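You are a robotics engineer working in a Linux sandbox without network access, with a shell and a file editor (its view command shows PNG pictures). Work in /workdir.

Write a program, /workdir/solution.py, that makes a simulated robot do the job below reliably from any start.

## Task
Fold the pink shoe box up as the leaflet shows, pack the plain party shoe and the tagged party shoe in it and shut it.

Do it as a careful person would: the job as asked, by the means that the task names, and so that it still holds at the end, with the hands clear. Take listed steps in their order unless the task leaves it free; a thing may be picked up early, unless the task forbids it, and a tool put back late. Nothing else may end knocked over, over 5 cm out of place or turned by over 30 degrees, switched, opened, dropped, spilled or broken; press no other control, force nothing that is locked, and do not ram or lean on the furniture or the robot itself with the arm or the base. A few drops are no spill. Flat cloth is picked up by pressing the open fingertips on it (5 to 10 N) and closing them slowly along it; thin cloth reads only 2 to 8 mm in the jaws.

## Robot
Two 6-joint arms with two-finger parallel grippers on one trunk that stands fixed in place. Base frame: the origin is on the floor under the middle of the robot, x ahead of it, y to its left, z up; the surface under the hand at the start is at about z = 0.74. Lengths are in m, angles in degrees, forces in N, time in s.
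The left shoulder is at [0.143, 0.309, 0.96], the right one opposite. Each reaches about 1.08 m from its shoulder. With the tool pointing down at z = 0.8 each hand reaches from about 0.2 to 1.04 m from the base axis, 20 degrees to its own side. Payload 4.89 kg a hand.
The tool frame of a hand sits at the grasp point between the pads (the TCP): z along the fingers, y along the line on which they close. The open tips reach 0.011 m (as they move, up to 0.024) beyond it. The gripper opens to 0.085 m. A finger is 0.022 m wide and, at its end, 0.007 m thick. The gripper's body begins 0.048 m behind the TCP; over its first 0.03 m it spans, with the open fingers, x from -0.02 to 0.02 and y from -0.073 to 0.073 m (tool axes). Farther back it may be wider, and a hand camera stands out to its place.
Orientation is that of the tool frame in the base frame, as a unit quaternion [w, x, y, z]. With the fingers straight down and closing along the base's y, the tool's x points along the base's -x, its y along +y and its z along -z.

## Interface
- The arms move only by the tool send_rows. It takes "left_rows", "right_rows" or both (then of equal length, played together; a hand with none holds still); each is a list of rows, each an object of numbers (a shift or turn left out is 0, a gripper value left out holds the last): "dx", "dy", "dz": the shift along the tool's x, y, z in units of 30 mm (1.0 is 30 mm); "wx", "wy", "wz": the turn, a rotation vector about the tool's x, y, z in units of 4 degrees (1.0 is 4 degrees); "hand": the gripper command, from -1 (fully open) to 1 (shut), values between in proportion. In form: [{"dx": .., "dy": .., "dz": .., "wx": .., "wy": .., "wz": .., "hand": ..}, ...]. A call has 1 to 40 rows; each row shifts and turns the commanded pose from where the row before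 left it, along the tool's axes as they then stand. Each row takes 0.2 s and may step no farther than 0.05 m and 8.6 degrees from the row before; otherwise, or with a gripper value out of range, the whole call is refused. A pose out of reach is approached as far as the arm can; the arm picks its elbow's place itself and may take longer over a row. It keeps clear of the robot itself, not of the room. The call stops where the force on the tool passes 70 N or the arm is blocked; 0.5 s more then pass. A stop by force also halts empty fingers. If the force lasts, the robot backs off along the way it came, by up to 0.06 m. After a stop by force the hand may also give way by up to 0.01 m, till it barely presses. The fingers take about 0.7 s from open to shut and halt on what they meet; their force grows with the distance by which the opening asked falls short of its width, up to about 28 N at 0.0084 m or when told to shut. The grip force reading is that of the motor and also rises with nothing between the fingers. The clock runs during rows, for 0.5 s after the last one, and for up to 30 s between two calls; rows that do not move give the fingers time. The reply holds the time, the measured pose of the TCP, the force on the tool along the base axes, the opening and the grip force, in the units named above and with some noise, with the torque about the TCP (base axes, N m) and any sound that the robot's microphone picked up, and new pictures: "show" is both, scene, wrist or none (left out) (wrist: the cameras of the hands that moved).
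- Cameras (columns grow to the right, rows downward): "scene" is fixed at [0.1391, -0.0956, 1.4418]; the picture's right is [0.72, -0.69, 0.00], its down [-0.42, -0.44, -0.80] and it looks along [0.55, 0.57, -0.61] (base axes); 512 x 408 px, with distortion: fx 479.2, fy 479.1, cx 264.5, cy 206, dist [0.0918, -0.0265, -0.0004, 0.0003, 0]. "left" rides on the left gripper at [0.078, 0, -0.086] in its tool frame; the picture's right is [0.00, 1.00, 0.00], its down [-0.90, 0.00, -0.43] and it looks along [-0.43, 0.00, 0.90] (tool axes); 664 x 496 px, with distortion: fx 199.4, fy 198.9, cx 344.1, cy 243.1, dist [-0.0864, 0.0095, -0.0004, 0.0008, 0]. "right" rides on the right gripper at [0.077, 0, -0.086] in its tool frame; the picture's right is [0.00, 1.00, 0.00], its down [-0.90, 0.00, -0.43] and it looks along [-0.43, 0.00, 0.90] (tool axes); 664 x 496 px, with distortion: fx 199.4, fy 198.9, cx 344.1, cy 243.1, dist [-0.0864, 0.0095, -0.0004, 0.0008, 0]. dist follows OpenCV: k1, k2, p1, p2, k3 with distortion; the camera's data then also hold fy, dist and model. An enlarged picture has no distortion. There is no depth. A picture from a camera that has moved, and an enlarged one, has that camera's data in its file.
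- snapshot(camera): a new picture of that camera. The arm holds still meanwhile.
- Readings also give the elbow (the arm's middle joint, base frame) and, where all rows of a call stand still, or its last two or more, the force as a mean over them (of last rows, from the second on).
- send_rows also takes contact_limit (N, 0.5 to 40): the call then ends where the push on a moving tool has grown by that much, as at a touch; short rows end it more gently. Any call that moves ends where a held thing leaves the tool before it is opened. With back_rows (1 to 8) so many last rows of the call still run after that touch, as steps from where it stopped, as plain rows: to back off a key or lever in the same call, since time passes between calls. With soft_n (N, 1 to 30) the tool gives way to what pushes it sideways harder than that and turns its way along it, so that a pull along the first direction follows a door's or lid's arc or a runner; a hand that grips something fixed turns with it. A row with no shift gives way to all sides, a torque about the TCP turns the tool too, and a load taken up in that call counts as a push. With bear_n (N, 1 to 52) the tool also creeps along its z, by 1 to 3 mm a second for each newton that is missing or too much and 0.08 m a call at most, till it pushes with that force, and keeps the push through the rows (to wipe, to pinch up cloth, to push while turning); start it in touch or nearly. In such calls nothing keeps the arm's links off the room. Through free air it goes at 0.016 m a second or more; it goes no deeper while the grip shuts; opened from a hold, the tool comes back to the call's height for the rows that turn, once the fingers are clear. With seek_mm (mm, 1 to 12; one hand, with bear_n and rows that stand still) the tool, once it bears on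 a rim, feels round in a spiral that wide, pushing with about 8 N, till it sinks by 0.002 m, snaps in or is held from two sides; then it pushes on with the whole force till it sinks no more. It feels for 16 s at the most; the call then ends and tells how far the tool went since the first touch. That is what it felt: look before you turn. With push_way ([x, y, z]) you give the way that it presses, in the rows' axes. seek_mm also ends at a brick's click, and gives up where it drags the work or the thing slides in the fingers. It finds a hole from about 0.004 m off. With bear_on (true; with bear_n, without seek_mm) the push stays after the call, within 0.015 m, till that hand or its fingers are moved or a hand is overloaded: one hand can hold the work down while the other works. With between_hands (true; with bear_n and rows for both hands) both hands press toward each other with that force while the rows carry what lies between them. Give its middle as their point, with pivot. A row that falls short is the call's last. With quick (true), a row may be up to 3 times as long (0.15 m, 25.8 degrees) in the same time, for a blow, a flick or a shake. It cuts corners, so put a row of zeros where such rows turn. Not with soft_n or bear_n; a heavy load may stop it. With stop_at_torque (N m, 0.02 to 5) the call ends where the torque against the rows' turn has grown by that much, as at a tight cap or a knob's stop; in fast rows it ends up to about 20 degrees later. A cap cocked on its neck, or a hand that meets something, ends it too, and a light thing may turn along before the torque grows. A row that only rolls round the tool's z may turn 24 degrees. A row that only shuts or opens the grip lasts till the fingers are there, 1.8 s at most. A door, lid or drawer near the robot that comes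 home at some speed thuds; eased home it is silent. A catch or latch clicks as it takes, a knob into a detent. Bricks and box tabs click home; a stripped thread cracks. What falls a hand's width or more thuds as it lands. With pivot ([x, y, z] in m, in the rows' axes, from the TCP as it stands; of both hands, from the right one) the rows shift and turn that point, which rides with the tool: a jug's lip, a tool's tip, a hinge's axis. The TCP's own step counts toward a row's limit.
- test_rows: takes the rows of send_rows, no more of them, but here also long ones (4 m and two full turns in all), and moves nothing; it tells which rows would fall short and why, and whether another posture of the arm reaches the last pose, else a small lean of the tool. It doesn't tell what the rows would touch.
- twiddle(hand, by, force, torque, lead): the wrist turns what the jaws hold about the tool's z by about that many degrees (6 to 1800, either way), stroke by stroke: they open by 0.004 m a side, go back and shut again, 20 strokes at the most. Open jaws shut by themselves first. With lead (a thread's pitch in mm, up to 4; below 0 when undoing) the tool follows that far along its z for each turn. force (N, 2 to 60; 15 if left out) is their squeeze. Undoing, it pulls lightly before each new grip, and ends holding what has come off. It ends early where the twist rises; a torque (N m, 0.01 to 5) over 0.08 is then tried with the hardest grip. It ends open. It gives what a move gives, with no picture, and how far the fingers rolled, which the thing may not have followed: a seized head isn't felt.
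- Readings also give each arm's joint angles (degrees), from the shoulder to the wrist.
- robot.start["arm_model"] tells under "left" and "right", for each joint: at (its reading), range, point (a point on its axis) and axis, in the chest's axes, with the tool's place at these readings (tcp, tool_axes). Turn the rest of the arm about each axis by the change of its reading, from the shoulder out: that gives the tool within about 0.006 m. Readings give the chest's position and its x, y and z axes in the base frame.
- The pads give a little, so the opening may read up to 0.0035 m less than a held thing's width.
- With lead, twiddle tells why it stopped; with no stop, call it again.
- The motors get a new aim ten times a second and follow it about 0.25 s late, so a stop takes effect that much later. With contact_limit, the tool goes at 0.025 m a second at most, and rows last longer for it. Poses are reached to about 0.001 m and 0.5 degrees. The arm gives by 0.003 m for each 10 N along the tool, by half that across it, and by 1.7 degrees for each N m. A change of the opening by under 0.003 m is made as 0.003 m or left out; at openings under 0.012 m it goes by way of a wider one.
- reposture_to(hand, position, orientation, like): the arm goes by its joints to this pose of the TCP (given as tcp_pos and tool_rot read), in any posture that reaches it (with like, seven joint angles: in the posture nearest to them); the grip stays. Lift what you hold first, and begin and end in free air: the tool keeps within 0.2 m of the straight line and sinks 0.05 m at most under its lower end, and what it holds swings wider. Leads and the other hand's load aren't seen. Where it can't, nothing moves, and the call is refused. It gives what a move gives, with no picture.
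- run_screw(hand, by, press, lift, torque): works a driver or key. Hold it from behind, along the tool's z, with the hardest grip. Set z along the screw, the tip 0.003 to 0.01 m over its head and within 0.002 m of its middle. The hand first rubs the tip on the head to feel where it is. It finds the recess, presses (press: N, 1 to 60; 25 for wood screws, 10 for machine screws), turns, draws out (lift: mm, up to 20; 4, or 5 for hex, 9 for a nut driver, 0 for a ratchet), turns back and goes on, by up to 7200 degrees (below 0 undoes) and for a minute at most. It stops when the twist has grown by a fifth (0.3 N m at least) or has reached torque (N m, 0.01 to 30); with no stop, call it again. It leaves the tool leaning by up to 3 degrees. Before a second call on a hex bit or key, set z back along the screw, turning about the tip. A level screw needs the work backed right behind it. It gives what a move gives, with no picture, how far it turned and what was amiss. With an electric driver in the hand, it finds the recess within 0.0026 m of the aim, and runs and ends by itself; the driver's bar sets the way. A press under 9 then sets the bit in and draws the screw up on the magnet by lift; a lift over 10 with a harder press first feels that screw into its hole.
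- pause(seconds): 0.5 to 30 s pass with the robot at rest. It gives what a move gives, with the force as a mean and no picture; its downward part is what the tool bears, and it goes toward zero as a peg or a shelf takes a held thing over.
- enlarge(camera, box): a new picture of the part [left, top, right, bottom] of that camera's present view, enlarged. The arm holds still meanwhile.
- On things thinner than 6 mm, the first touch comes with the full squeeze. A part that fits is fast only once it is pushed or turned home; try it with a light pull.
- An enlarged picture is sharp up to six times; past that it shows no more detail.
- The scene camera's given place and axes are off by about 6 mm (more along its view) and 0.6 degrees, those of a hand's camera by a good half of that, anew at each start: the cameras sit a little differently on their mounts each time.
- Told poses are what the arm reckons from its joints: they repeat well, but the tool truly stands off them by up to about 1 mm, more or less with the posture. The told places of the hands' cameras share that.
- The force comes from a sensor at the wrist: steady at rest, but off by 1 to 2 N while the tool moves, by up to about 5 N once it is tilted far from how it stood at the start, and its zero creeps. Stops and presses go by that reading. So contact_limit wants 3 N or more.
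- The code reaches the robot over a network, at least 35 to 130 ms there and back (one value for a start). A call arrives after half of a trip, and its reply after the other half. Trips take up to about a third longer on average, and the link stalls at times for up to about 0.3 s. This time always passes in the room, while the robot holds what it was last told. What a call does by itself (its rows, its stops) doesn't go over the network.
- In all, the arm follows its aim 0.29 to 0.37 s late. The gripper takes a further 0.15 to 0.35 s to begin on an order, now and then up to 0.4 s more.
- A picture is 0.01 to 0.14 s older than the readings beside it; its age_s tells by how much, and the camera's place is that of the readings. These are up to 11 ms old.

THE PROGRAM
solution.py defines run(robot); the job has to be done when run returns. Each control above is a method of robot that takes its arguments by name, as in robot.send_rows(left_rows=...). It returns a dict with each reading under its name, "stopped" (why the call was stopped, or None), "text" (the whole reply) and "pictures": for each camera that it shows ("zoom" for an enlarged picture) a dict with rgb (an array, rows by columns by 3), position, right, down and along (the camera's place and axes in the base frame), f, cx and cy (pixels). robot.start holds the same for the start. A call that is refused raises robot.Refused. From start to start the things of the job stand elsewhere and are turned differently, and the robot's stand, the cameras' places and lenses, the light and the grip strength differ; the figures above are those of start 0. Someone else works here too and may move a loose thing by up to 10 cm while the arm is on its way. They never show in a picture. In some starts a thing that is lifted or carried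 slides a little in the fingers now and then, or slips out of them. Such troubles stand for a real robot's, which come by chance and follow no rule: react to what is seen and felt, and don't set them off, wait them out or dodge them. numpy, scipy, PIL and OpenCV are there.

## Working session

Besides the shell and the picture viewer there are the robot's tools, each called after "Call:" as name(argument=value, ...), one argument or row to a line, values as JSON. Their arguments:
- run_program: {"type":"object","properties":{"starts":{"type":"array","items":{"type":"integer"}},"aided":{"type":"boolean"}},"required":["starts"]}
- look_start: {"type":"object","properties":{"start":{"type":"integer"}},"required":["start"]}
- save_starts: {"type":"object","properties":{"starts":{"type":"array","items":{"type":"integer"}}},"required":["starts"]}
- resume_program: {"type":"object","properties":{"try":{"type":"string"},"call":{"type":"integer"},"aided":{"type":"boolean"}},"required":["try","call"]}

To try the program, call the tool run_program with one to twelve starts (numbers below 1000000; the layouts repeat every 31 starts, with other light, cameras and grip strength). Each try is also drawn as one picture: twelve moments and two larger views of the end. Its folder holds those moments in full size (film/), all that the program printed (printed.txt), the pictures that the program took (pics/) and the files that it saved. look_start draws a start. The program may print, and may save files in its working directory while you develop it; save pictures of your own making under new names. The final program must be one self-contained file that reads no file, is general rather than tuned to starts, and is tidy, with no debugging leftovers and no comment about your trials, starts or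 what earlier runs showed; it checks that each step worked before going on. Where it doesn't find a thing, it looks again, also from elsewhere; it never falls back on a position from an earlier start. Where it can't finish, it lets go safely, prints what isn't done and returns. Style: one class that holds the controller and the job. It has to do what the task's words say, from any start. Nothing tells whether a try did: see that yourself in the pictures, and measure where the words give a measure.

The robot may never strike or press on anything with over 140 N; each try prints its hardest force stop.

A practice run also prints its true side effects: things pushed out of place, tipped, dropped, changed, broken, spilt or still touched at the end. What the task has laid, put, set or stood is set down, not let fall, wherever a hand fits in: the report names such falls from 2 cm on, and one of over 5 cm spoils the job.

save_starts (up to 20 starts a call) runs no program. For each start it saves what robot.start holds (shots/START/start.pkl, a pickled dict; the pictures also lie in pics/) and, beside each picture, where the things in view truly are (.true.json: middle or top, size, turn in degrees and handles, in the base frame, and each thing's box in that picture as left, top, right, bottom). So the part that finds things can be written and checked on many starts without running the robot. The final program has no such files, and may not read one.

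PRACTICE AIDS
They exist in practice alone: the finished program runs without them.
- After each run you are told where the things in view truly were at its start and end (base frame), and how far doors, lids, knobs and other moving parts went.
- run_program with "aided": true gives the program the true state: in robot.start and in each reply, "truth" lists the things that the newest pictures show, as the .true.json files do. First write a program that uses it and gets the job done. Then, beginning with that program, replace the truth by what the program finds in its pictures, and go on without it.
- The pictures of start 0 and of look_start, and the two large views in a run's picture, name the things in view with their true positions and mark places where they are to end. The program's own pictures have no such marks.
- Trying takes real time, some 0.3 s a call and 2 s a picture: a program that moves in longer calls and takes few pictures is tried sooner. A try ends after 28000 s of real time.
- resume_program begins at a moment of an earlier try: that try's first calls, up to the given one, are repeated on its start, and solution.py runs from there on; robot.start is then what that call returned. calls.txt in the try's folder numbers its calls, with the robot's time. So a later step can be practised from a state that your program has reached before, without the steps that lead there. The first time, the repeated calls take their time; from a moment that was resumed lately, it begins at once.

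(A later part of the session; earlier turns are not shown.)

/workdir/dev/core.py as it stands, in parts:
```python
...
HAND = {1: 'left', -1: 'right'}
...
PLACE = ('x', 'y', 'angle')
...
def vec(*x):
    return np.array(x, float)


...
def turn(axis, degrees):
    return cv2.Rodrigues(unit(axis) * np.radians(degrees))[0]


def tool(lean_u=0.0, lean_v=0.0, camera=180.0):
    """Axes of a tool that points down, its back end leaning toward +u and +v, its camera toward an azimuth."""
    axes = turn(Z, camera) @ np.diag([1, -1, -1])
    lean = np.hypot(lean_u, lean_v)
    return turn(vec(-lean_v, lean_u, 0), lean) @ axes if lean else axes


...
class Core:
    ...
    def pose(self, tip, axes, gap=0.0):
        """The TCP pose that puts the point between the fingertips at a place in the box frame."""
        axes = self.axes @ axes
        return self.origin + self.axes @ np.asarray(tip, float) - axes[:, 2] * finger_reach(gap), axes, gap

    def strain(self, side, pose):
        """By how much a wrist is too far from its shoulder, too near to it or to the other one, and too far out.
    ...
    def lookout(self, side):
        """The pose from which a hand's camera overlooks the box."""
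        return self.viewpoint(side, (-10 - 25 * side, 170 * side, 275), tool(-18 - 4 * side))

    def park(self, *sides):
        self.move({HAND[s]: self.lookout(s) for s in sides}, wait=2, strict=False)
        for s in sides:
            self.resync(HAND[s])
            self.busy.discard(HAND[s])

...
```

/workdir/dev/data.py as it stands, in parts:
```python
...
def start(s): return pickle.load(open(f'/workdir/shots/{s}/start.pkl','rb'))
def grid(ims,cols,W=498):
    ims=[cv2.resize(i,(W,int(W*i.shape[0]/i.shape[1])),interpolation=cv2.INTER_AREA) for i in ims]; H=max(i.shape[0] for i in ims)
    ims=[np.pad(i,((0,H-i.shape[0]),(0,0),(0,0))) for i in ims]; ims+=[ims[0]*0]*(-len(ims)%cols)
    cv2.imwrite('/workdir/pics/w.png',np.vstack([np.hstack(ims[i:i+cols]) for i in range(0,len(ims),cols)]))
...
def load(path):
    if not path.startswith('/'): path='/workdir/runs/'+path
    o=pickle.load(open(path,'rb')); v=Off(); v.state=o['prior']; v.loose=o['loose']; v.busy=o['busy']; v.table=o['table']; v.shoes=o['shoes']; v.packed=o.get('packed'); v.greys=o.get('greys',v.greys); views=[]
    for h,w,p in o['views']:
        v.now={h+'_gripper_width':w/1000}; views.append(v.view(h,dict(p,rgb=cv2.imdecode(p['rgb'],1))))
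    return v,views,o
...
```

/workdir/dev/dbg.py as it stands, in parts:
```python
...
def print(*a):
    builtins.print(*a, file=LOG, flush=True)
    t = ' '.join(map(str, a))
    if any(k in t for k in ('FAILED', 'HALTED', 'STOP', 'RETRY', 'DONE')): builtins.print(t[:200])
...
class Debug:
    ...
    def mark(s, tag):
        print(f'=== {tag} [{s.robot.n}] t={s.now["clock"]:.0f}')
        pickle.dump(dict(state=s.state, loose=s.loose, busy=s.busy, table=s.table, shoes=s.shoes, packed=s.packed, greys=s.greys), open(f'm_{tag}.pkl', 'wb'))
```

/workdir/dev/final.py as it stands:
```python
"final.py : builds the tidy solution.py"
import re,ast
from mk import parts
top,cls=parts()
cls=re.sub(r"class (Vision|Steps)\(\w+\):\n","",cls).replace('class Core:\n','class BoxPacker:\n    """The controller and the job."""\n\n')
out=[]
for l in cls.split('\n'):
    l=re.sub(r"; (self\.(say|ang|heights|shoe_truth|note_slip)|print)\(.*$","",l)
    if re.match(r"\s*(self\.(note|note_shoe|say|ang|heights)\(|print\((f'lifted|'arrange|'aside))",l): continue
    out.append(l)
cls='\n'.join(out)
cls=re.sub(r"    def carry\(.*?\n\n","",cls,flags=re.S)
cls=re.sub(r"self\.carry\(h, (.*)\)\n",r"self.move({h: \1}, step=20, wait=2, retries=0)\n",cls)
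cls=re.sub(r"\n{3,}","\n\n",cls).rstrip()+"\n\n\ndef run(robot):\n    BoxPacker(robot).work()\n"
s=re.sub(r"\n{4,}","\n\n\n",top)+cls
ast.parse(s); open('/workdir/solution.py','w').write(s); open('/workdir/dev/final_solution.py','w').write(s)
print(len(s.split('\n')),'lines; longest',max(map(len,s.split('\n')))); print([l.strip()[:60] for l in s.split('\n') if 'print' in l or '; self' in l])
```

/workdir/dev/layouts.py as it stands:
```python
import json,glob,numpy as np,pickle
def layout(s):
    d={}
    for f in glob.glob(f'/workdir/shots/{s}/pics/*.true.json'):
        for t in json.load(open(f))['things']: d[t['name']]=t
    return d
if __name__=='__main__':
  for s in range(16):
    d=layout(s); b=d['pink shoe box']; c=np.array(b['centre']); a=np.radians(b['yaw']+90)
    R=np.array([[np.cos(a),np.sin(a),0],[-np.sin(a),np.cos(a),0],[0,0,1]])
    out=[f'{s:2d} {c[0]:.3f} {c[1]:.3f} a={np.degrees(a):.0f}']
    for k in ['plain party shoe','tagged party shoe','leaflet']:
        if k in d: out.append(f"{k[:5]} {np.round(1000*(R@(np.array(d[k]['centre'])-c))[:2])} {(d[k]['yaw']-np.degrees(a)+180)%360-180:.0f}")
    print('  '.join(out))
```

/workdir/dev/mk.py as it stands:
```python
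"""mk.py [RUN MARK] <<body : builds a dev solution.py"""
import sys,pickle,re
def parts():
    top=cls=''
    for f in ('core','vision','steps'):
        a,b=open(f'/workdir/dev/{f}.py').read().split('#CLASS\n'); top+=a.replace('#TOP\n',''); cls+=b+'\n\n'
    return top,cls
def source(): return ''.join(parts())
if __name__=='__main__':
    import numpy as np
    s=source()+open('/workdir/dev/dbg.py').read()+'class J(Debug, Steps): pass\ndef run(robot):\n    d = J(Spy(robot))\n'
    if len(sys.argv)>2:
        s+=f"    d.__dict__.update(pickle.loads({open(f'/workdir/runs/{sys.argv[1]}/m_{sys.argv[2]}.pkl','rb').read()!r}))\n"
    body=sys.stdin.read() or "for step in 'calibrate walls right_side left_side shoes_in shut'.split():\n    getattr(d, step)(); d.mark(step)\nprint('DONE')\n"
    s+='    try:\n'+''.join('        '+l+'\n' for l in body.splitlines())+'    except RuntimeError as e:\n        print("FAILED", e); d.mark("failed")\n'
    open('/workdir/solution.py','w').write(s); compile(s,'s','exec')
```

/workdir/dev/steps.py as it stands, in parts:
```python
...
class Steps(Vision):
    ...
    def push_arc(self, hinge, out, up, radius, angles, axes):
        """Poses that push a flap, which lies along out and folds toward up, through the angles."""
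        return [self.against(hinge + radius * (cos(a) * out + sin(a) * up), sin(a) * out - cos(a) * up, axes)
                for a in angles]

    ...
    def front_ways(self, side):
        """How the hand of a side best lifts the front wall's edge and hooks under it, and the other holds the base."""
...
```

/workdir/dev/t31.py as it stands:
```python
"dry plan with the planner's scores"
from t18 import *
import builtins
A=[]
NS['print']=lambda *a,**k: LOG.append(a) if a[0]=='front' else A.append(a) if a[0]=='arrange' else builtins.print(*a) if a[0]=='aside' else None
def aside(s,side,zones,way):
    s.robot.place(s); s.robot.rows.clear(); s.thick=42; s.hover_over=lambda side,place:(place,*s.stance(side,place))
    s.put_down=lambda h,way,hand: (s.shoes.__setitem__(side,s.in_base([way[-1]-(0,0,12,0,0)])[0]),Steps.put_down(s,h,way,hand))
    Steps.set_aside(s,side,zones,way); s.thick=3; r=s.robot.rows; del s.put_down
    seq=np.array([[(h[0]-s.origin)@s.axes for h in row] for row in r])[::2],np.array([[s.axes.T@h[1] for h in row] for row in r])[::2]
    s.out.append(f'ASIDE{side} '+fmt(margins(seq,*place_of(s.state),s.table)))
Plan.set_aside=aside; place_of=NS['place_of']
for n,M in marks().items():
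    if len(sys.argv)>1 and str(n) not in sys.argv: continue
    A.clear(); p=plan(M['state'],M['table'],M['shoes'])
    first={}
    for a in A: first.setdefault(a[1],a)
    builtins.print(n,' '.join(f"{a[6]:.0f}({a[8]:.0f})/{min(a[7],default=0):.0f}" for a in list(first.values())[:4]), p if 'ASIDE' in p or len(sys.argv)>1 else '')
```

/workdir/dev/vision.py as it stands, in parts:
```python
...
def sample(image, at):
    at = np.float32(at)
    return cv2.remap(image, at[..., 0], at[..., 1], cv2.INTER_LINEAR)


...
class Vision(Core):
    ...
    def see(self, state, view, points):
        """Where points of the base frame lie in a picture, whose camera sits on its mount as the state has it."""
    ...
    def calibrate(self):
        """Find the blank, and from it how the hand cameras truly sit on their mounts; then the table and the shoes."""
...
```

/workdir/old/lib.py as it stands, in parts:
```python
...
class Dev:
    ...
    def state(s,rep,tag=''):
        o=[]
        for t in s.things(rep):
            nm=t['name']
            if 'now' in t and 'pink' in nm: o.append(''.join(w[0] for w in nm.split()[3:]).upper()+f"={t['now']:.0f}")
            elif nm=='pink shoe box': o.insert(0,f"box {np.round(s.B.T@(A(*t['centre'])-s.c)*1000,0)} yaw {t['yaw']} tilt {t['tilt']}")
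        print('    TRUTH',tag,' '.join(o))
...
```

```bash
cd /workdir/dev; cat kin.py; python3 t31.py 24 | cut -c1-400; sed -n 1,12p ../runs/110_start24/log.txt | cut -c1-160; ls ../runs/110_start24/film
```

```text
"vectorised reach model and recorded pose sequences per stage (box frame)"
from data import *
ST=start(10)
class Rec:
    class Refused(Exception): pass
    def __init__(s): s.start=ST; s.rows=[]; s.tag=''; s.stop=None
    def place(s,d):
        s.p={};s.R={};s.g={}
        for side,h in HAND.items(): s.p[h],s.R[h],s.g[h]=d.lookout(side); d.aim[h]=s.p[h],s.R[h]; d.gap[h]=0
        d.now=s.reply()
    def reply(s,stopped=None,text=''):
        r={'stopped':stopped,'text':text,'clock':0}
        for h in HANDS:
            x,y,z,w=Rotation.from_matrix(s.R[h]).as_quat(); r.update({h+'_tcp_pos':s.p[h]/1000,h+'_tool_rot':[w,x,y,z],h+'_gripper_width':s.g[h]/1000,h+'_force':[0,0,0]})
        return r
    def pause(s,seconds): return s.reply()
    def send_rows(s,left_rows=None,right_rows=None,**o):
        rows={h:r for h,r in (('left',left_rows),('right',right_rows)) if r}
        for i in range(len(next(iter(rows.values())))):
            for h,r in rows.items():
                g=lambda *k:vec(*[r[i].get(x,0) for x in k])
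                s.p[h]=s.p[h]+s.R[h]@g('dx','dy','dz')*30; s.R[h]=s.R[h]@Rotation.from_rotvec(g('wx','wy','wz')*4,degrees=True).as_matrix()
                if 'hand' in r[i]: s.g[h]=(1-r[i]['hand'])*42.5
            s.rows.append([(s.p[h].copy(),s.R[h].copy(),s.g[h]) for h in HANDS])
        return s.reply(text='click' if 'bear_n' in o else '')
class Dry(Steps):
    def say(s,*a,**k): pass
    ang=heights=shoe_truth=say
    def snap(s,h): return None
    def locate(s,*a,**k): return s.state
    def find_shoe(s,views,places,*a,**k): return None
    def excess(s,*a): return 0
    def slip(s,*a): return 0
    def look(s,*a): return []
    def hover_over(s,side,place): return place,s.lean,0
    def width(s,h):
        w=super().width(h); return w or s.thick
NS['print']=lambda *a,**k:None
def record(f,**state):
    r=Rec(); d=Dry.__new__(Dry); d.thick=3; d.lean=0; Steps.__init__(d,r); d.state.update(x=600,y=0,angle=-30,**state); r.place(d); f(d)
    P=np.array([[(h[0]-d.origin)@d.axes for h in row] for row in r.rows]); R=np.array([[d.axes.T@h[1] for h in row] for row in r.rows])
    keep=[0]
    for i in range(1,len(P)):
        if np.abs(P[i]-P[keep[-1]]).max()>15 or np.abs(R[i]-R[keep[-1]]).max()>.07: keep.append(i)
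    return P[keep],R[keep]
def un(v): return v/np.linalg.norm(v,axis=-1,keepdims=True)
def arm(side,p,R):
    b=vec(60,420*side,960); z=R[:,:,2]; x=R[:,:,0]; y=R[:,:,1]; W=p-242*z; d=W-b; r=np.hypot(d[:,0],d[:,1])
    phi=np.arctan2(d[:,1],d[:,0])+side*np.arcsin(np.minimum(134/r,1)); f=np.stack([np.cos(phi),np.sin(phi),0*phi],1); o=np.cross(Z,f)
    a5=-un(np.cross(o,z)); w2=W-100*a5; w1=w2+127*side*o
    rho=((w2-b)*f).sum(1); hh=w2[:,2]-960; L=np.hypot(rho,hh); Lc=np.clip(L,40,816.9)
    al=np.arctan2(hh,rho)+np.arccos(np.clip((425**2+Lc**2-392**2)/(2*425*Lc),-1,1))
    e=b+425*(np.cos(al)[:,None]*f+np.sin(al)[:,None]*Z); sh=b-138*side*o; e0=e-138*side*o; el=e-7*side*o
    caps=[(sh,e0,58),(e0,el,62),(el,w1,45),(w1+40*side*o,w2,48),(w2,W,45),(W-40*z,W+160*z,45),(p-70*z-45*y,p-70*z+45*y,22),(p-100*z,p-100*z+85*x,22),(p-50*z,p+15*z,14)]
    t=np.linspace(0,1,5)[:,None,None]
    pts=np.concatenate([a+t*(c-a) for a,c,_ in caps]).transpose(1,0,2); rad=np.repeat([c[2] for c in caps],5)
    j6=np.degrees(np.arctan2((x*np.cross(z,-a5)).sum(1),(x*-a5).sum(1))); j6=np.degrees(np.unwrap(np.radians(j6)))
    return pts,rad,dict(far=(817-L).min(),near=(r-280).min(),j6=175-np.abs(j6).max())
def margins(seq,x,y,a,table=None,arms=True):
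    P,R=seq; B=turn(Z,a); P=P@B.T+vec(x,y,740); R=B@R; out={}; C=[]
    for i,(side,h) in enumerate(HAND.items()):
        pts,rad,m=arm(side,P[:,i],R[:,i]); C.append(pts); out.update({k+h[0].upper():v for k,v in m.items()})
        if table:
            q=(pts-table['origin'])@table['axes']
            if side>0: out['wall']=(table['left']-q[...,1]-rad).min()
            else:
                bey=table['right']-q[...,1]; fr=table['front']+270-q[...,0]
                out['bench']=(np.minimum(np.maximum(np.maximum(60-bey,q[...,2]-64),fr),np.maximum(np.maximum(240-bey,q[...,2]-156),fr))-rad).min()
    if arms:
        D=np.linalg.norm(C[0][:,:,None]-C[1][:,None],axis=-1)-rad[:,None]-rad; out['arms']=D.min(); out['links']=min(D[:,:15].min(),D[:,:,:15].min())-45
    return out
def shoe_stage(side,u,hgt,lean):
    def f(d):
        d.thick=42; d.lean=lean; d.move({HAND[side]:d.holding((40,side*255,12,0,0),tool(-lean))}); d.robot.rows.clear(); d.stow(side,vec(40,side*255,0,0,0),u,hgt); d.park(side)
    return f
def side_stage(side):
    def f(d):
        d.face=lambda side:None
        for end in (1,-1): d.fold_ear(side,end,'lid')
        d.fold_side(side)
    return f
def pinch(d): d.let_go(*d.pinch_front()); d.park(1)
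def shut(d): d.fold_tuck(); d.close_lid(); d.is_shut.__func__; 
def stages():
    S=dict(front=record(lambda d:d.raise_front()),pinch=record(pinch,front=88),back=record(lambda d:d.raise_back(),front=88),
      right=record(side_stage(-1)),left=record(side_stage(1)),spread=record(lambda d:d.push_back()),shut=record(shut))
    for lean in (0,30): S[f'plain{lean}']=record(shoe_stage(1,-5,0,lean)); S[f'tag{lean}']=record(shoe_stage(-1,-29,8,lean))
    return S
def fmt(m): return ' '.join(f'{k}={v:.0f}' for k,v in m.items() if v<(25 if k[:2]=='j6' else 50))
def table_of(run): return pickle.load(open(f'/workdir/runs/{run}/m_calibrate.pkl','rb'))
if __name__=='__main__':
    S=stages(); T=table_of('065_start15')['table']
    for k,g in dict(front=(630,35,-30),pinch=(630,35,-30),back=(630,10,-45),right=(640,0,-46),left=(590,-20,-22),plain0=(620,0,-42),plain30=(620,0,-42),spread=(620,0,-42),tag0=(620,0,-42),shut=(575,-10,-22)).items():
        print(k,len(S[k][0]),fmt(margins(S[k],*g,T)))
    T=table_of('068_start0')['table']
    for k in S: print('0',k,fmt(margins(S[k],549,478,2,T)))
24 -81(0)/37 -82(0)/31 -44(0)/36 -53(0)/35 fr(374,472,11;152) nearL=-65 links=3| ba(404,448,-17;182) nearL=8 j6L=9 bench=8| ri(395,271,6;176) nearL=-97 bench=5 links=17| le(539,349,3;319) nearL=14| lshoe15/0 | rshoe40/0 | sh(557,196,-33;339) nearL=-2 arms=10 links=-35
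[17] look 2292/2344 min0.95 d[ 1.7 -0.1] ERR[-0.3 0.3] 0.2
[17] shoe 1.39 [298.3 162.5 0. -41.6 0. ] ERRplain[-0.2 -0.5 0. ] -8 t0
[17] shoe 1.29 [ 178. -350.7 0. -51.2 0. ] ERRtagge[ 1.1 -0.4 0. ] 1 t0
=== calibrate [17] t=35
front 1 [-152.   85.    0.] [-155.   85.   30.] [50.  20.8  2.6]
[20] look 490/509 min0.91 d[-0.2 0.1] ERR[-0.4 0.3] 0.2
[24] look 319/324 min0.98 d[0.5 0.8] ERR[0.1 0.1] 0.2
[26] HALTED |l [-152 89 46] F[-0 0 -0] w0.0 |r [50 20 3] F[-7 -7 40] w0.0 ## left hand out of reach, approached as far as the arm can: row 3 (row 3: the arm wou
[35] look 711/725 min0.97 d[-0.8 -7.7] ERR[-0.4 -0.6] -0.6 F=0
[35] RETRY the front wall does not stand
front -1 [-152.  -85.    0.] [-155.  -85.   30.] [ 50.  -20.8   2.6]
[38] look 461/483 min0.89 d[ 0.3 -0.5] ERR[-0.1 -1.1] -0.6
00_0s.png
01_11s.png
02_18s.png
03_32s.png
04_47s.png
05_58s.png
06_65s.png
07_77s.png
08_90s.png
09_102s.png
10_107s.png
11_114s.png
```

```bash
cd /workdir/dev; python3 - <<'EOF'
from data import *
d='/workdir/runs/110_start24/'
ims=[cv2.imread(d+'film/'+f) for f in ('00_0s.png','04_47s.png','07_77s.png')]
v,views,o=load('110_start24/b_017.pkl'); print(o['state']['x'],o['state']['y'])
M=pickle.load(open(d+'m_calibrate.pkl','rb')); T=M['table']; print({k:T[k] for k in ('front','back','left','right','angle','origin')})
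g=np.dstack([*np.meshgrid(np.arange(1000,-400,-2.),np.arange(1000,0,-2.))][::-1]+[np.full((500,700),740.)])
v.state=M['state']; acc=[]
for w in views:
    at=v.see(v.state,w,g); im=sample(w['rgb'],at).astype(float); im[sample(w['clear'],at)<.5]=np.nan; acc.append(im)
im=np.uint8(np.nan_to_num(np.nanmedian(acc,0)))[:,:,::-1].copy()
for x,y in ((60,420),(0,0)): cv2.circle(im,(int((1000-y)/2),int((1000-x)/2)),5,(0,0,255),-1)
grid(ims+[im],2,600)
for n in (0,20):
  for f in glob.glob(f'/workdir/runs/10[0-9]_start{n}/m_calibrate.pkl')[:1]:
    T=pickle.load(open(f,'rb'))['table']; print(n,{k:T[k] for k in ('front','back','left','right','angle','origin')})
EOF
```

```text
373.70381786307996 472.2168619253791
{'front': np.float64(-152.0), 'back': np.float64(520.0), 'left': np.float64(420.0), 'right': np.float64(-420.0), 'angle': np.float64(-0.7664529942903613), 'origin': array([373.7, 472.2, 740. ])}
0 {'front': np.float64(-172.0), 'back': np.float64(496.0), 'left': np.float64(460.0), 'right': np.float64(-380.0), 'angle': np.float64(0.5730472540266582), 'origin': array([549.1, 476.3, 740. ])}
20 {'front': np.float64(-148.0), 'back': np.float64(532.0), 'left': np.float64(464.0), 'right': np.float64(-376.0), 'angle': np.float64(0.8283267742741849), 'origin': array([372.3, 427.1, 740. ])}<stdin>:10: RuntimeWarning: All-NaN slice encountered
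```

View /workdir/pics/w.png

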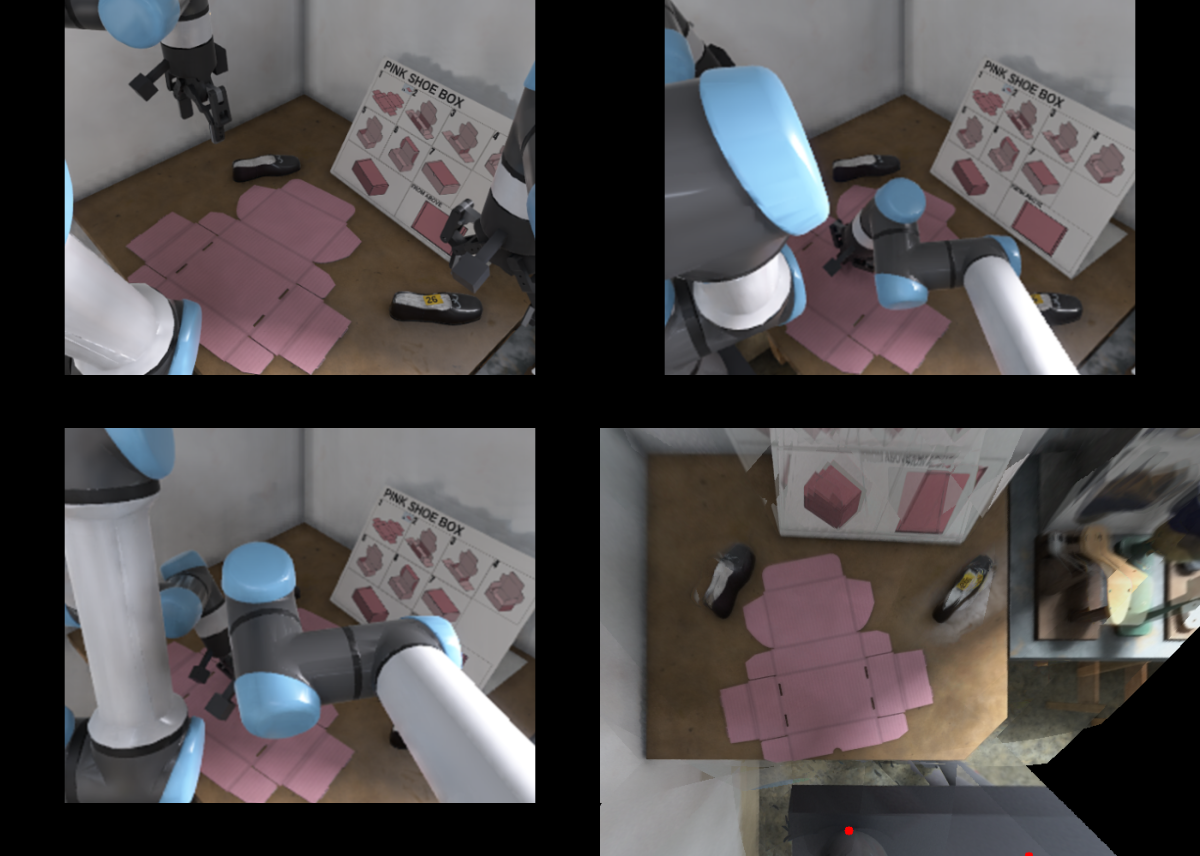

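```bash
cd /workdir/dev; python3 final.py
```

```text
1373 lines; longest 120
["print('The box is folded, packed and shut.')", 'print(f\'Stopped: {error}. Not done: {", ".join(name for _, n']
```

Call:
run_program(
  starts=[28,29,30],
)

```text
start 28: the program ran to its end; ended at 120 s after 71 calls; force stops 0; side effects: none; picture: runs/112_start28/film.png
truly, at the start (base frame, m): pink shoe box middle [0.398, 0.392, 0.741], turned -93.0 degrees; plain party shoe middle [0.572, 0.662, 0.76], turned 1.0 degrees; pink shoe box inside top [0.402, 0.392, 0.743], turned -93.0 degrees; tagged party shoe middle [0.589, 0.097, 0.76], turned 9.0 degrees; steel shank middle [0.665, -0.077, 0.779], turned 180.0 degrees; pink shoe box left outer wall middle [0.406, 0.532, 0.741], turned to 0.0 degrees (shut 90.0, open 0.0); leather sole middle [0.625, -0.155, 0.782], turned 180.0 degrees; pink shoe box left wall top middle [0.408, 0.567, 0.741], turned to 0.0 degrees (shut 90.0, open 0.0); pink shoe box left back ear middle [0.505, 0.522, 0.741], turned to 0.0 degrees (shut 90.0, open 0.0); sole rest middle [0.625, -0.13, 0.77], turned -180.0 degrees; pink shoe box left front ear middle [0.307, 0.534, 0.741], turned to -0.0 degrees (shut 90.0, open 0.0); pink shoe box back wall middle [0.499, 0.386, 0.741], turned to -0.0 degrees (shut 90.0, open 0.0); pink shoe box front wall middle [0.298, 0.398, 0.741], turned to 0.0 degrees (shut 90.0, open 0.0); pink shoe box left inner wall middle [0.41, 0.601, 0.741], turned to 0.0 degrees (shut 90.0, open 0.0); pink shoe box left lid wing middle [0.606, 0.501, 0.741], turned to 0.0 degrees (shut 90.0, open 0.0); pink shoe box lid middle [0.597, 0.38, 0.741], turned to -0.0 degrees (shut 90.0, open 0.0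)
truly, at the end (base frame, m): pink shoe box middle [0.398, 0.383, 0.741], turned -93.0 degrees; plain party shoe middle [0.572, 0.662, 0.76], turned 1.0 degrees; pink shoe box inside top [0.402, 0.382, 0.743], turned -93.0 degrees; tagged party shoe middle [0.589, 0.097, 0.76], turned 9.0 degrees; pink shoe box left inner wall middle [0.41, 0.592, 0.742], turned to -0.0 degrees (shut 90.0, open 0.0); pink shoe box left wall top middle [0.408, 0.557, 0.742], turned to -0.0 degrees (shut 90.0, open 0.0); pink shoe box right wall top middle [0.388, 0.208, 0.742], turned to -0.0 degrees (shut 90.0, open 0.0); pink shoe box right outer wall middle [0.39, 0.243, 0.742], turned to 0.1 degrees (shut 90.0, open 0.0); pink shoe box right inner wall middle [0.386, 0.174, 0.742], turned to -0.0 degrees (shut 90.0, open 0.0); pink shoe box left outer wall middle [0.406, 0.522, 0.742], turned to 0.0 degrees (shut 90.0, open 0.0); pink shoe box right back ear middle [0.489, 0.241, 0.742], turned to 0.0 degrees (shut 90.0, open 0.0); pink shoe box left back ear middle [0.505, 0.513, 0.742], turned to 0.2 degrees (shut 90.0, open 0.0); pink shoe box right front ear middle [0.291, 0.253, 0.742], turned to 0.0 degrees (shut 90.0, open 0.0); pink shoe box left front ear middle [0.307, 0.524, 0.742], turned to 0.1 degrees (shut 90.0, open 0.0); pink shoe box back wall middle [0.498, 0.377, 0.742], turned to 0.0 degrees (shut 90.0, open 0.0); pink shoe box right lid wing middle [0.592, 0.25, 0.742], turned to -0.0 degrees (shut 90.0, open 0.0)
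truly, parts that move: pink shoe box left outer wall turns from 90 (shut) to 0 (open) degrees: 0 at the start, 0 to 0.1 on the way, 0 at the end; pink shoe box left wall top turns from 90 (shut) to 0 (open) degrees: 0 at the start, 0 to 0 on the way, -0 at the end; pink shoe box left back ear turns from 90 (shut) to 0 (open) degrees: 0 at the start, 0 to 0.2 on the way, 0.2 at the end; pink shoe box left front ear turns from 90 (shut) to 0 (open) degrees: -0 at the start, -0 to 0.1 on the way, 0.1 at the end; pink shoe box back wall turns from 90 (shut) to 0 (open) degrees: -0 at the start, -0 to -0 on the way, 0 at the end; pink shoe box front wall turns from 90 (shut) to 0 (open) degrees: 0 at the start, 0 to 0.1 on the way, 0.1 at the end; pink shoe box left inner wall turns from 90 (shut) to 0 (open) degrees: 0 at the start, 0 to 0 on the way, -0 at the end; pink shoe box left lid wing turns from 90 (shut) to 0 (open) degrees: 0 at the start, 0 to 0 on the way, 0 at the end
Stopped: the front wall does not stand. Not done: the front and back walls, the right wall, the left wall, packing the shoes, shutting the lid.

start 29: the program ran to its end; ended at 787 s after 324 calls; force stops 0; side effects: none; picture: runs/112_start29/film.png
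truly, at the start (base frame, m): pink shoe box middle [0.727, -0.081, 0.741], turned -125.0 degrees; plain party shoe middle [0.982, 0.027, 0.76], turned -74.0 degrees; pink shoe box inside top [0.73, -0.083, 0.743], turned -125.0 degrees; tagged party shoe middle [0.55, -0.35, 0.76], turned -29.0 degrees; pink shoe box right inner wall middle [0.606, -0.251, 0.741], turned to 0.0 degrees (shut 90.0, open 0.0); pink shoe box right wall top middle [0.626, -0.223, 0.741], turned to 0.0 degrees (shut 90.0, open 0.0); pink shoe box right outer wall middle [0.646, -0.195, 0.741], turned to 0.0 degrees (shut 90.0, open 0.0); pink shoe box left front ear middle [0.725, 0.088, 0.741], turned to -0.0 degrees (shut 90.0, open 0.0); steel shank middle [0.557, -0.595, 0.779], turned 135.0 degrees; leather sole middle [0.473, -0.623, 0.782], turned 135.0 degrees; pink shoe box right front ear middle [0.567, -0.134, 0.741], turned to -0.0 degrees (shut 90.0, open 0.0); pink shoe box right back ear middle [0.729, -0.249, 0.741], turned to 0.0 degrees (shut 90.0, open 0.0); sole rest middle [0.491, -0.605, 0.77], turned 135.0 degrees; pink shoe box front wall middle [0.645, -0.023, 0.741], turned to 0.0 degrees (shut 90.0, open 0.0); pink shoe box right lid wing middle [0.821, -0.296, 0.741], turned to 0.0 degrees (shut 90.0, open 0.0); pink shoe box left wall top middle [0.828, 0.062, 0.741], turned to 0.0 degrees (shut 90.0, open 0.0)
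truly, at the end (base frame, m): pink shoe box middle [0.658, -0.074, 0.741], turned -112.0 degrees; pink shoe box right wall top middle [0.619, -0.171, 0.805], turned to 86.6 degrees (shut 90.0, open 0.0); pink shoe box left wall top middle [0.697, 0.024, 0.805], turned to 85.0 degrees (shut 90.0, open 0.0); pink shoe box right lid wing middle [0.621, -0.164, 0.779], turned to 88.3 degrees (shut 90.0, open 0.0); pink shoe box left lid wing middle [0.694, 0.017, 0.779], turned to 87.9 degrees (shut 90.0, open 0.0); pink shoe box right outer wall middle [0.618, -0.175, 0.773], turned to 89.6 degrees (shut 90.0, open 0.0); pink shoe box right inner wall middle [0.62, -0.168, 0.774], turned to 93.5 degrees (shut 90.0, open 0.0); pink shoe box left outer wall middle [0.698, 0.027, 0.773], turned to 89.6 degrees (shut 90.0, open 0.0); pink shoe box left inner wall middle [0.696, 0.021, 0.774], turned to 95.3 degrees (shut 90.0, open 0.0); pink shoe box lid middle [0.658, -0.074, 0.802], turned to 90.6 degrees (shut 90.0, open 0.0); pink shoe box front wall middle [0.594, -0.048, 0.773], turned to 89.2 degrees (shut 90.0, open 0.0); pink shoe box tuck flap middle [0.597, -0.049, 0.772], turned to 89.0 degrees (shut 90.0, open 0.0); pink shoe box back wall middle [0.722, -0.099, 0.773], turned to 91.1 degrees (shut 90.0, open 0.0); steel shank middle [0.557, -0.595, 0.779], turned 135.0 degrees
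truly, parts that move: pink shoe box right inner wall turns from 90 (shut) to 0 (open) degrees: 0 at the start, 0 to 123.8 on the way, 93.5 at the end; pink shoe box right wall top turns from 90 (shut) to 0 (open) degrees: 0 at the start, 0 to 91.1 on the way, 86.6 at the end; pink shoe box right outer wall turns from 90 (shut) to 0 (open) degrees: 0 at the start, -0.1 to 90.5 on the way, 89.6 at the end; pink shoe box left front ear turns from 90 (shut) to 0 (open) degrees: -0 at the start, -54.1 to 160.7 on the way, 89.6 at the end; pink shoe box right front ear turns from 90 (shut) to 0 (open) degrees: -0 at the start, -54.1 to 157.8 on the way, 89.6 at the end; pink shoe box right back ear turns from 90 (shut) to 0 (open) degrees: 0 at the start, -58 to 153.6 on the way, 89.6 at the end; pink shoe box front wall turns from 90 (shut) to 0 (open) degrees: 0 at the start, 0 to 153.6 on the way, 89.2 at the end; pink shoe box right lid wing turns from 90 (shut) to 0 (open) degrees: 0 at the start, -0.1 to 94.1 on the way, 88.3 at the end
The box is folded, packed and shut.

start 30: the program ran to its end; ended at 797 s after 343 calls; force stops 0; side effects: none; picture: runs/112_start30/film.png
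truly, at the start (base frame, m): pink shoe box middle [0.356, 0.371, 0.741], turned -72.0 degrees; plain party shoe middle [0.579, 0.602, 0.76], turned -15.0 degrees; pink shoe box inside top [0.36, 0.373, 0.743], turned -72.0 degrees; tagged party shoe middle [0.536, 0.09, 0.76], turned 16.0 degrees; pink shoe box left lid wing middle [0.509, 0.55, 0.741], turned to 0.0 degrees (shut 90.0, open 0.0); pink shoe box left back ear middle [0.407, 0.532, 0.741], turned to 0.0 degrees (shut 90.0, open 0.0); pink shoe box lid middle [0.545, 0.435, 0.741], turned to 0.0 degrees (shut 90.0, open 0.0); pink shoe box back wall middle [0.451, 0.403, 0.741], turned to -0.0 degrees (shut 90.0, open 0.0); pink shoe box tuck flap middle [0.635, 0.465, 0.741], turned to -0.0 degrees (shut 90.0, open 0.0); pink shoe box right inner wall middle [0.422, 0.173, 0.741], turned to 0.0 degrees (shut 90.0, open 0.0); pink shoe box left outer wall middle [0.311, 0.504, 0.741], turned to 0.0 degrees (shut 90.0, open 0.0); pink shoe box left wall top middle [0.3, 0.537, 0.741], turned to 0.0 degrees (shut 90.0, open 0.0); pink shoe box right wall top middle [0.411, 0.206, 0.741], turned to 0.0 degrees (shut 90.0, open 0.0); pink shoe box left inner wall middle [0.289, 0.57, 0.741], turned to 0.0 degrees (shut 90.0, open 0.0); pink shoe box right outer wall middle [0.4, 0.239, 0.741], turned to 0.0 degrees (shut 90.0, open 0.0); pink shoe box right lid wing middle [0.585, 0.321, 0.741], turned to 0.0 degrees (shut 90.0, open 0.0)
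truly, at the end (base frame, m): pink shoe box right wall top middle [0.614, 0.069, 0.805], turned to 84.8 degrees (shut 90.0, open 0.0); pink shoe box left wall top middle [0.52, 0.257, 0.805], turned to 82.8 degrees (shut 90.0, open 0.0); pink shoe box right lid wing middle [0.609, 0.075, 0.779], turned to 88.8 degrees (shut 90.0, open 0.0); pink shoe box left lid wing middle [0.522, 0.25, 0.779], turned to 88.1 degrees (shut 90.0, open 0.0); pink shoe box right outer wall middle [0.615, 0.066, 0.773], turned to 89.6 degrees (shut 90.0, open 0.0); pink shoe box right inner wall middle [0.612, 0.072, 0.774], turned to 94.7 degrees (shut 90.0, open 0.0); pink shoe box left front ear middle [0.485, 0.24, 0.772], turned to 89.6 degrees (shut 90.0, open 0.0); pink shoe box left outer wall middle [0.518, 0.26, 0.773], turned to 89.7 degrees (shut 90.0, open 0.0); pink shoe box left inner wall middle [0.521, 0.254, 0.774], turned to 97.4 degrees (shut 90.0, open 0.0); steel shank middle [0.665, -0.077, 0.779], turned 180.0 degrees; pink shoe box lid middle [0.567, 0.163, 0.803], turned to 90.4 degrees (shut 90.0, open 0.0); leather sole middle [0.625, -0.155, 0.782], turned 180.0 degrees; pink shoe box tuck flap middle [0.507, 0.133, 0.773], turned to 89.3 degrees (shut 90.0, open 0.0); pink shoe box front wall middle [0.504, 0.132, 0.773], turned to 89.1 degrees (shut 90.0, open 0.0); pink shoe box back wall middle [0.628, 0.194, 0.773], turned to 91.2 degrees (shut 90.0, open 0.0); sole rest middle [0.625, -0.13, 0.77], turned -180.0 degrees
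truly, parts that move: pink shoe box left lid wing turns from 90 (shut) to 0 (open) degrees: 0 at the start, -0.4 to 94.5 on the way, 88.1 at the end; pink shoe box left back ear turns from 90 (shut) to 0 (open) degrees: 0 at the start, -60.7 to 157.4 on the way, 89.6 at the end; pink shoe box lid turns from 90 (shut) to 0 (open) degrees: 0 at the start, -3.5 to 90.4 on the way, 90.4 at the end; pink shoe box back wall turns from 90 (shut) to 0 (open) degrees: -0 at the start, -0.3 to 156.7 on the way, 91.2 at the end; pink shoe box tuck flap turns from 90 (shut) to 0 (open) degrees: -0 at the start, -1.4 to 115.1 on the way, 89.3 at the end; pink shoe box right inner wall turns from 90 (shut) to 0 (open) degrees: 0 at the start, 0 to 125.6 on the way, 94.7 at the end; pink shoe box left outer wall turns from 90 (shut) to 0 (open) degrees: 0 at the start, -0.1 to 90.5 on the way, 89.7 at the end; pink shoe box left wall top turns from 90 (shut) to 0 (open) degrees: 0 at the start, -0.7 to 87.3 on the way, 82.8 at the end
The box is folded, packed and shut.
```

```bash
cd /workdir; grep -l "def drag" runs/*/solution.py | tr '\n' ' '; f=$(grep -l "def drag" runs/*/solution.py | tail -1); awk '/def drag/,/def room|def arrange/' $f | head -30; for r in $(grep -l "def drag" runs/*/solution.py); do grep -H -i "drag" $(dirname $r)/log.txt | cut -c1-200 | head -5; done; grep "front" runs/101_start20/log.txt | head -3
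```

```text
runs/093_start20/solution.py runs/094_start20/solution.py runs/095_start20/solution.py runs/096_start20/solution.py     def drag(self, goal):
        """Slide the flat blank with both hands pressed on its base."""
        def both(z):
            return {h: self.pose((45, side * 85, z), tool(0, side * 25, 180 - 60 * side)) for side, h in HAND.items()}
        self.approach(lambda: both(120))
        self.move(both(12))
        self.move(both(-3), step=4, wait=2); self.say('drag')
        self.follow(goal, lambda: both(-3)); self.say('dragged')
        self.move(both(120))
        self.park(1, -1)

    def slide(self, goal):
        """Slide the box by its front wall, which is pinched only by its rim once the shoes are in."""
        tip, axes = self.pinch_front(31 if self.packed is None else 15)
        self.follow(goal, lambda: {'left': self.pose(tip + Z, axes), 'right': self.lookout(-1)})
        self.let_go(tip, axes)
        self.park(1, -1)

    def arrange(self, goal, zones, extremes, left=400, right=220, depth=320):
runs/093_start20/log.txt:[24] drag |l [46 85 6] F[-2 -5 36] w0.0 err[1 0 9] |r [ 46 -86 7] F[-3 -1 19] w0.0 err[ 1 -1 10]
runs/093_start20/log.txt:[25] dragged |l [15 54 8] F[0 0 1] w0.0 |r [ 59 -112 8] F[0 1 3] w0.0 STOP in row 7 (left hand): the force on the tool passed its limit at 70 N (the readings are from after th
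runs/093_start20/log.txt:[34] drag |l [46 84 6] F[-1 -5 31] w0.0 err[ 0 -0 9] |r [ 46 -85 7] F[-3 -1 17] w0.0 err[ 1 0 10]
runs/093_start20/log.txt:[35] dragged |l [12 54 7] F[2 0 3] w0.0 |r [ 59 -110 8] F[-1 1 3] w0.0 STOP in row 5 (left hand): the force on the tool passed its limit at 70 N (the readings are from after t
runs/093_start20/log.txt:[44] drag |l [45 85 7] F[-2 -4 32] w0.0 err[ 0 -0 10] |r [ 45 -84 7] F[-2 -1 18] w0.0 err[-0 0 10]
```

```bash
cd /workdir; python3 dev/mk.py <<'EOF'
d.calibrate(); d.mark('calibrate')
def long_rows(h, poses):
    p, R = d.aim[h]; out = []
    for q, S, _ in poses:
        out.append(dict(zip(('dx','dy','dz','wx','wy','wz'), [*(R.T @ (q - p) / 30).tolist(), *(Rotation.from_matrix(R.T @ S).as_rotvec(degrees=True) / 4).tolist()]))); p, R = q, S
    return out
import time
for side in (-1, 1):
    (edge, lifter), (start, hook), (spot, holder) = ways = d.front_ways(side)
    print(side, edge, start, spot, [d.strain(a, d.pose(*w)).round() for a, w in zip((side, side, -side), ways)])
    work = [d.lookout(side), d.pose(edge + (0, 25 * side, 90), lifter), d.pose(edge, lifter), d.pose(start, hook), d.pose(start + (10, 0, -22), hook)] + d.push_arc(vec(-69, start[1], 1.3), -U, Z, 50, (100, 160), hook)
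    r = d.robot.test_rows(**{HAND[side] + '_rows': long_rows(HAND[side], work), HAND[-side] + '_rows': long_rows(HAND[-side], [d.pose(spot, holder)] * len(work))})
    print(list(r)); print(r['text'])
print(d.robot.start['arm_model']['left'])
EOF
```

```text
(no output)
```

Call:
run_program(
  starts=[28],
  aided=true,
)

```text
start 28: the program ran to its end; ended at 39 s after 19 calls; force stops 0; side effects: none; picture: runs/113_start28/film.png
truly, at the start (base frame, m): pink shoe box middle [0.398, 0.392, 0.741], turned -93.0 degrees; plain party shoe middle [0.572, 0.662, 0.76], turned 1.0 degrees; pink shoe box inside top [0.402, 0.392, 0.743], turned -93.0 degrees; tagged party shoe middle [0.589, 0.097, 0.76], turned 9.0 degrees; steel shank middle [0.665, -0.077, 0.779], turned 180.0 degrees; pink shoe box left outer wall middle [0.406, 0.532, 0.741], turned to 0.0 degrees (shut 90.0, open 0.0); leather sole middle [0.625, -0.155, 0.782], turned 180.0 degrees; pink shoe box left wall top middle [0.408, 0.567, 0.741], turned to 0.0 degrees (shut 90.0, open 0.0); pink shoe box left back ear middle [0.505, 0.522, 0.741], turned to 0.0 degrees (shut 90.0, open 0.0); sole rest middle [0.625, -0.13, 0.77], turned -180.0 degrees; pink shoe box left front ear middle [0.307, 0.534, 0.741], turned to -0.0 degrees (shut 90.0, open 0.0); pink shoe box back wall middle [0.499, 0.386, 0.741], turned to -0.0 degrees (shut 90.0, open 0.0); pink shoe box front wall middle [0.298, 0.398, 0.741], turned to 0.0 degrees (shut 90.0, open 0.0); pink shoe box left inner wall middle [0.41, 0.601, 0.741], turned to 0.0 degrees (shut 90.0, open 0.0); pink shoe box left lid wing middle [0.606, 0.501, 0.741], turned to 0.0 degrees (shut 90.0, open 0.0); pink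 shoe box lid middle [0.597, 0.38, 0.741], turned to -0.0 degrees (shut 90.0, open 0.0)
truly, at the end (base frame, m): pink shoe box middle [0.398, 0.392, 0.741], turned -93.0 degrees; plain party shoe middle [0.572, 0.662, 0.76], turned 1.0 degrees; pink shoe box inside top [0.402, 0.392, 0.743], turned -93.0 degrees; tagged party shoe middle [0.589, 0.097, 0.76], turned 9.0 degrees; pink shoe box left inner wall middle [0.41, 0.601, 0.741], turned to 0.0 degrees (shut 90.0, open 0.0); pink shoe box left wall top middle [0.408, 0.567, 0.741], turned to 0.0 degrees (shut 90.0, open 0.0); pink shoe box right wall top middle [0.388, 0.217, 0.741], turned to 0.0 degrees (shut 90.0, open 0.0); pink shoe box right outer wall middle [0.39, 0.252, 0.741], turned to 0.0 degrees (shut 90.0, open 0.0); pink shoe box right inner wall middle [0.386, 0.183, 0.741], turned to 0.0 degrees (shut 90.0, open 0.0); pink shoe box left outer wall middle [0.406, 0.532, 0.741], turned to 0.0 degrees (shut 90.0, open 0.0); pink shoe box right back ear middle [0.489, 0.25, 0.741], turned to 0.0 degrees (shut 90.0, open 0.0); pink shoe box left front ear middle [0.307, 0.534, 0.741], turned to -0.0 degrees (shut 90.0, open 0.0); pink shoe box left back ear middle [0.505, 0.522, 0.741], turned to 0.0 degrees (shut 90.0, open 0.0); pink shoe box right front ear middle [0.291, 0.262, 0.741], turned to -0.0 degrees (shut 90.0, open 0.0); pink shoe box back wall middle [0.499, 0.386, 0.741], turned to -0.0 degrees (shut 90.0, open 0.0); pink shoe box right lid wing middle [0.592, 0.26, 0.741], turned to 0.0 degrees (shut 90.0, open 0.0)
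truly, parts that move: pink shoe box left outer wall turns from 90 (shut) to 0 (open) degrees: 0 at the start, 0 to 0 on the way, 0 at the end; pink shoe box left wall top turns from 90 (shut) to 0 (open) degrees: 0 at the start, 0 to 0 on the way, 0 at the end; pink shoe box left back ear turns from 90 (shut) to 0 (open) degrees: 0 at the start, 0 to 0 on the way, 0 at the end; pink shoe box left front ear turns from 90 (shut) to 0 (open) degrees: -0 at the start, -0 to -0 on the way, -0 at the end; pink shoe box back wall turns from 90 (shut) to 0 (open) degrees: -0 at the start, -0 to -0 on the way, -0 at the end; pink shoe box front wall turns from 90 (shut) to 0 (open) degrees: 0 at the start, 0 to 0 on the way, 0 at the end; pink shoe box left inner wall turns from 90 (shut) to 0 (open) degrees: 0 at the start, 0 to 0 on the way, 0 at the end; pink shoe box left lid wing turns from 90 (shut) to 0 (open) degrees: 0 at the start, 0 to 0 on the way, 0 at the end
```

```bash
cd /workdir; cut -c1-1200 runs/113_start28/log.txt
```

```text
[17] look 2243/2292 min0.97 d[-0.6 -0.2] ERR[ 1.4 -0.1] -0.4
[17] shoe 1.73 [159.3 281.6 0. 0.2 0. ] ERRplain[3.3 1.3 0. ] -4 t0
[17] shoe 1.53 [ 206.8 -284.8 0. 17.8 0. ] ERRtagge[-0.5 -1.8 0. ] 5 t0
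=== calibrate [17] t=34
-1 [-152.  -85.    0.] [-155.  -85.   30.] [ 50.  -20.8   2.6] [array([ 0.,  0., 60.,  0.]), array([ 0.,  0., 86.,  0.]), array([0., 0., 0., 0.])]
['stopped', 'text', 'right hand would fall short', 'truth', 'pictures']
right hand would fall short: row 2, 3, 4, 5, 6, 7 (row 2: the arm would meet the other arm; short by 0.118 m and 11.0 degrees; another posture of the arm reaches the last pose)
1 [-152.   85.    0.] [-155.   85.   30.] [50.  20.8  2.6] [array([ 0., 56.,  0.,  0.]), array([ 0., 85.,  0.,  0.]), array([0., 0., 0., 0.])]
['stopped', 'text', 'left hand would fall short', 'truth', 'pictures']
left hand would fall short: row 3, 4, 5, 6 (row 3: the arm would meet the robot's body; short by 0.023 m and 0.0 degrees; another posture of the arm reaches the last pose)
{'at': [-30.08, -20.88, 0.0, 127.27, 106.4, 89.99, -30.06], 'range': [[-170.0, 170.0], [-95.0, 112.0], [0.0, 0.0], [2.0, 164.0], [-66.0, 273.0], [-170.0, 170.0], [-175.0, 175.0]], 'point': [[0.06, 0.42, 0.0], [0.1292, 0.3006, 0.0], [0.1292, 0.3006, 0.0], [-0.0676, 0.338, 0.3971], [0.2579, 0.5265, 0.2865], [0.3215, 0.4166, 0.2865], [0.4081, 0.4668, 0.1865]], 'axis': [[0.0, 0.0, -1.0], [-0.5012, 0.8653, 0.0], [0.0, 0.0, 0.0], [-0.5012, 0.8653, 0.0], [0.5012, -0.8653, 0.0], [0.8653, 0.5012, 0.0003], [-0.0003, 0.0, 1.0]], 'slides': [False, False, False, False, False, False, False], 'tcp': [0.4081, 0.4668, 0.0445], 'tool_axes': [[-1.0, -0.0004, -0.0003], [-0.0004, 1.0, 0.0], [0.0003, 0.0, -1.0]]}
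```

```bash
cd /workdir; cat > dev/probe.txt <<'EOF'
def long_rows(h, poses):
    p, R = d.aim[h]; out = []
    for q, S, _ in poses:
        out.append(dict(zip(('dx','dy','dz','wx','wy','wz'), [*(R.T @ (q - p) / 30).tolist(), *(Rotation.from_matrix(R.T @ S).as_rotvec(degrees=True) / 4).tolist()]))); p, R = q, S
    return out
def probe(**paths):
    n = max(map(len, paths.values()))
    t = d.robot.test_rows(**{h + '_rows': long_rows(h, p + p[-1:] * (n - len(p))) for h, p in paths.items()})['text']
    m = re.findall(r'(\w)\w+ hand would fall short.*?\(row (\d+): (.*?); short by ([\d.]+)', t)
    return '+'.join(f"{h}{r}{'B' if 'body' in w else 'A' if 'other' in w else 'J' if 'joint' in w else '?'}{1000 * float(s):.0f}" for h, r, w, s in m) or 'ok'
EOF
(cat dev/probe.txt; cat <<'EOF'
for name, place in (('28', (398, 392, -3)), ('24', (374, 472, 11)), ('20', (372, 426, 23)), ('30', (356, 371, 18)), ('x', (356, 400, -10))):
    d.state.update(zip(PLACE, place)); d.park(1, -1)
    for side in (1, -1):
        hold = [d.pose((50, side * 21, 90), tool(0, -side * 30)), d.pose((50, side * 21, 2.6), tool(0, -side * 30))]
        out = f'{name} {side} lift'
        for lean in (20, 30, 40, 48):
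            L = tool(0.5, side * lean)
            out += f' {lean}:' + probe(**{HAND[-side]: hold, HAND[side]: [d.lookout(side)] * 2 + [d.pose((-152, side * 110, 90), L), d.pose((-152, side * 85, 0), L)]})
        out += ' hook'
        for lean, a in ((35, 55), (45, 60), (52, 65), (52, 72), (58, 72)):
            H = turn(Z, -side * a) @ tool(-lean, 0, 180 + 90 * side)
            out += f' {lean}/{a}:' + probe(**{HAND[-side]: hold, HAND[side]: [d.lookout(side)] * 2 + [d.pose((-152, side * 110, 90), tool(0.5, side * 40)), d.pose((-155, side * 75, 30), H), d.pose((-145, side * 75, 8), H)] + d.push_arc(vec(-69, side * 75, 1.3), -U, Z, 50, (100, 160), H)})
        print(out)
EOF
) | python3 dev/mk.py 113_start28 calibrate
```

```text
(no output)
```

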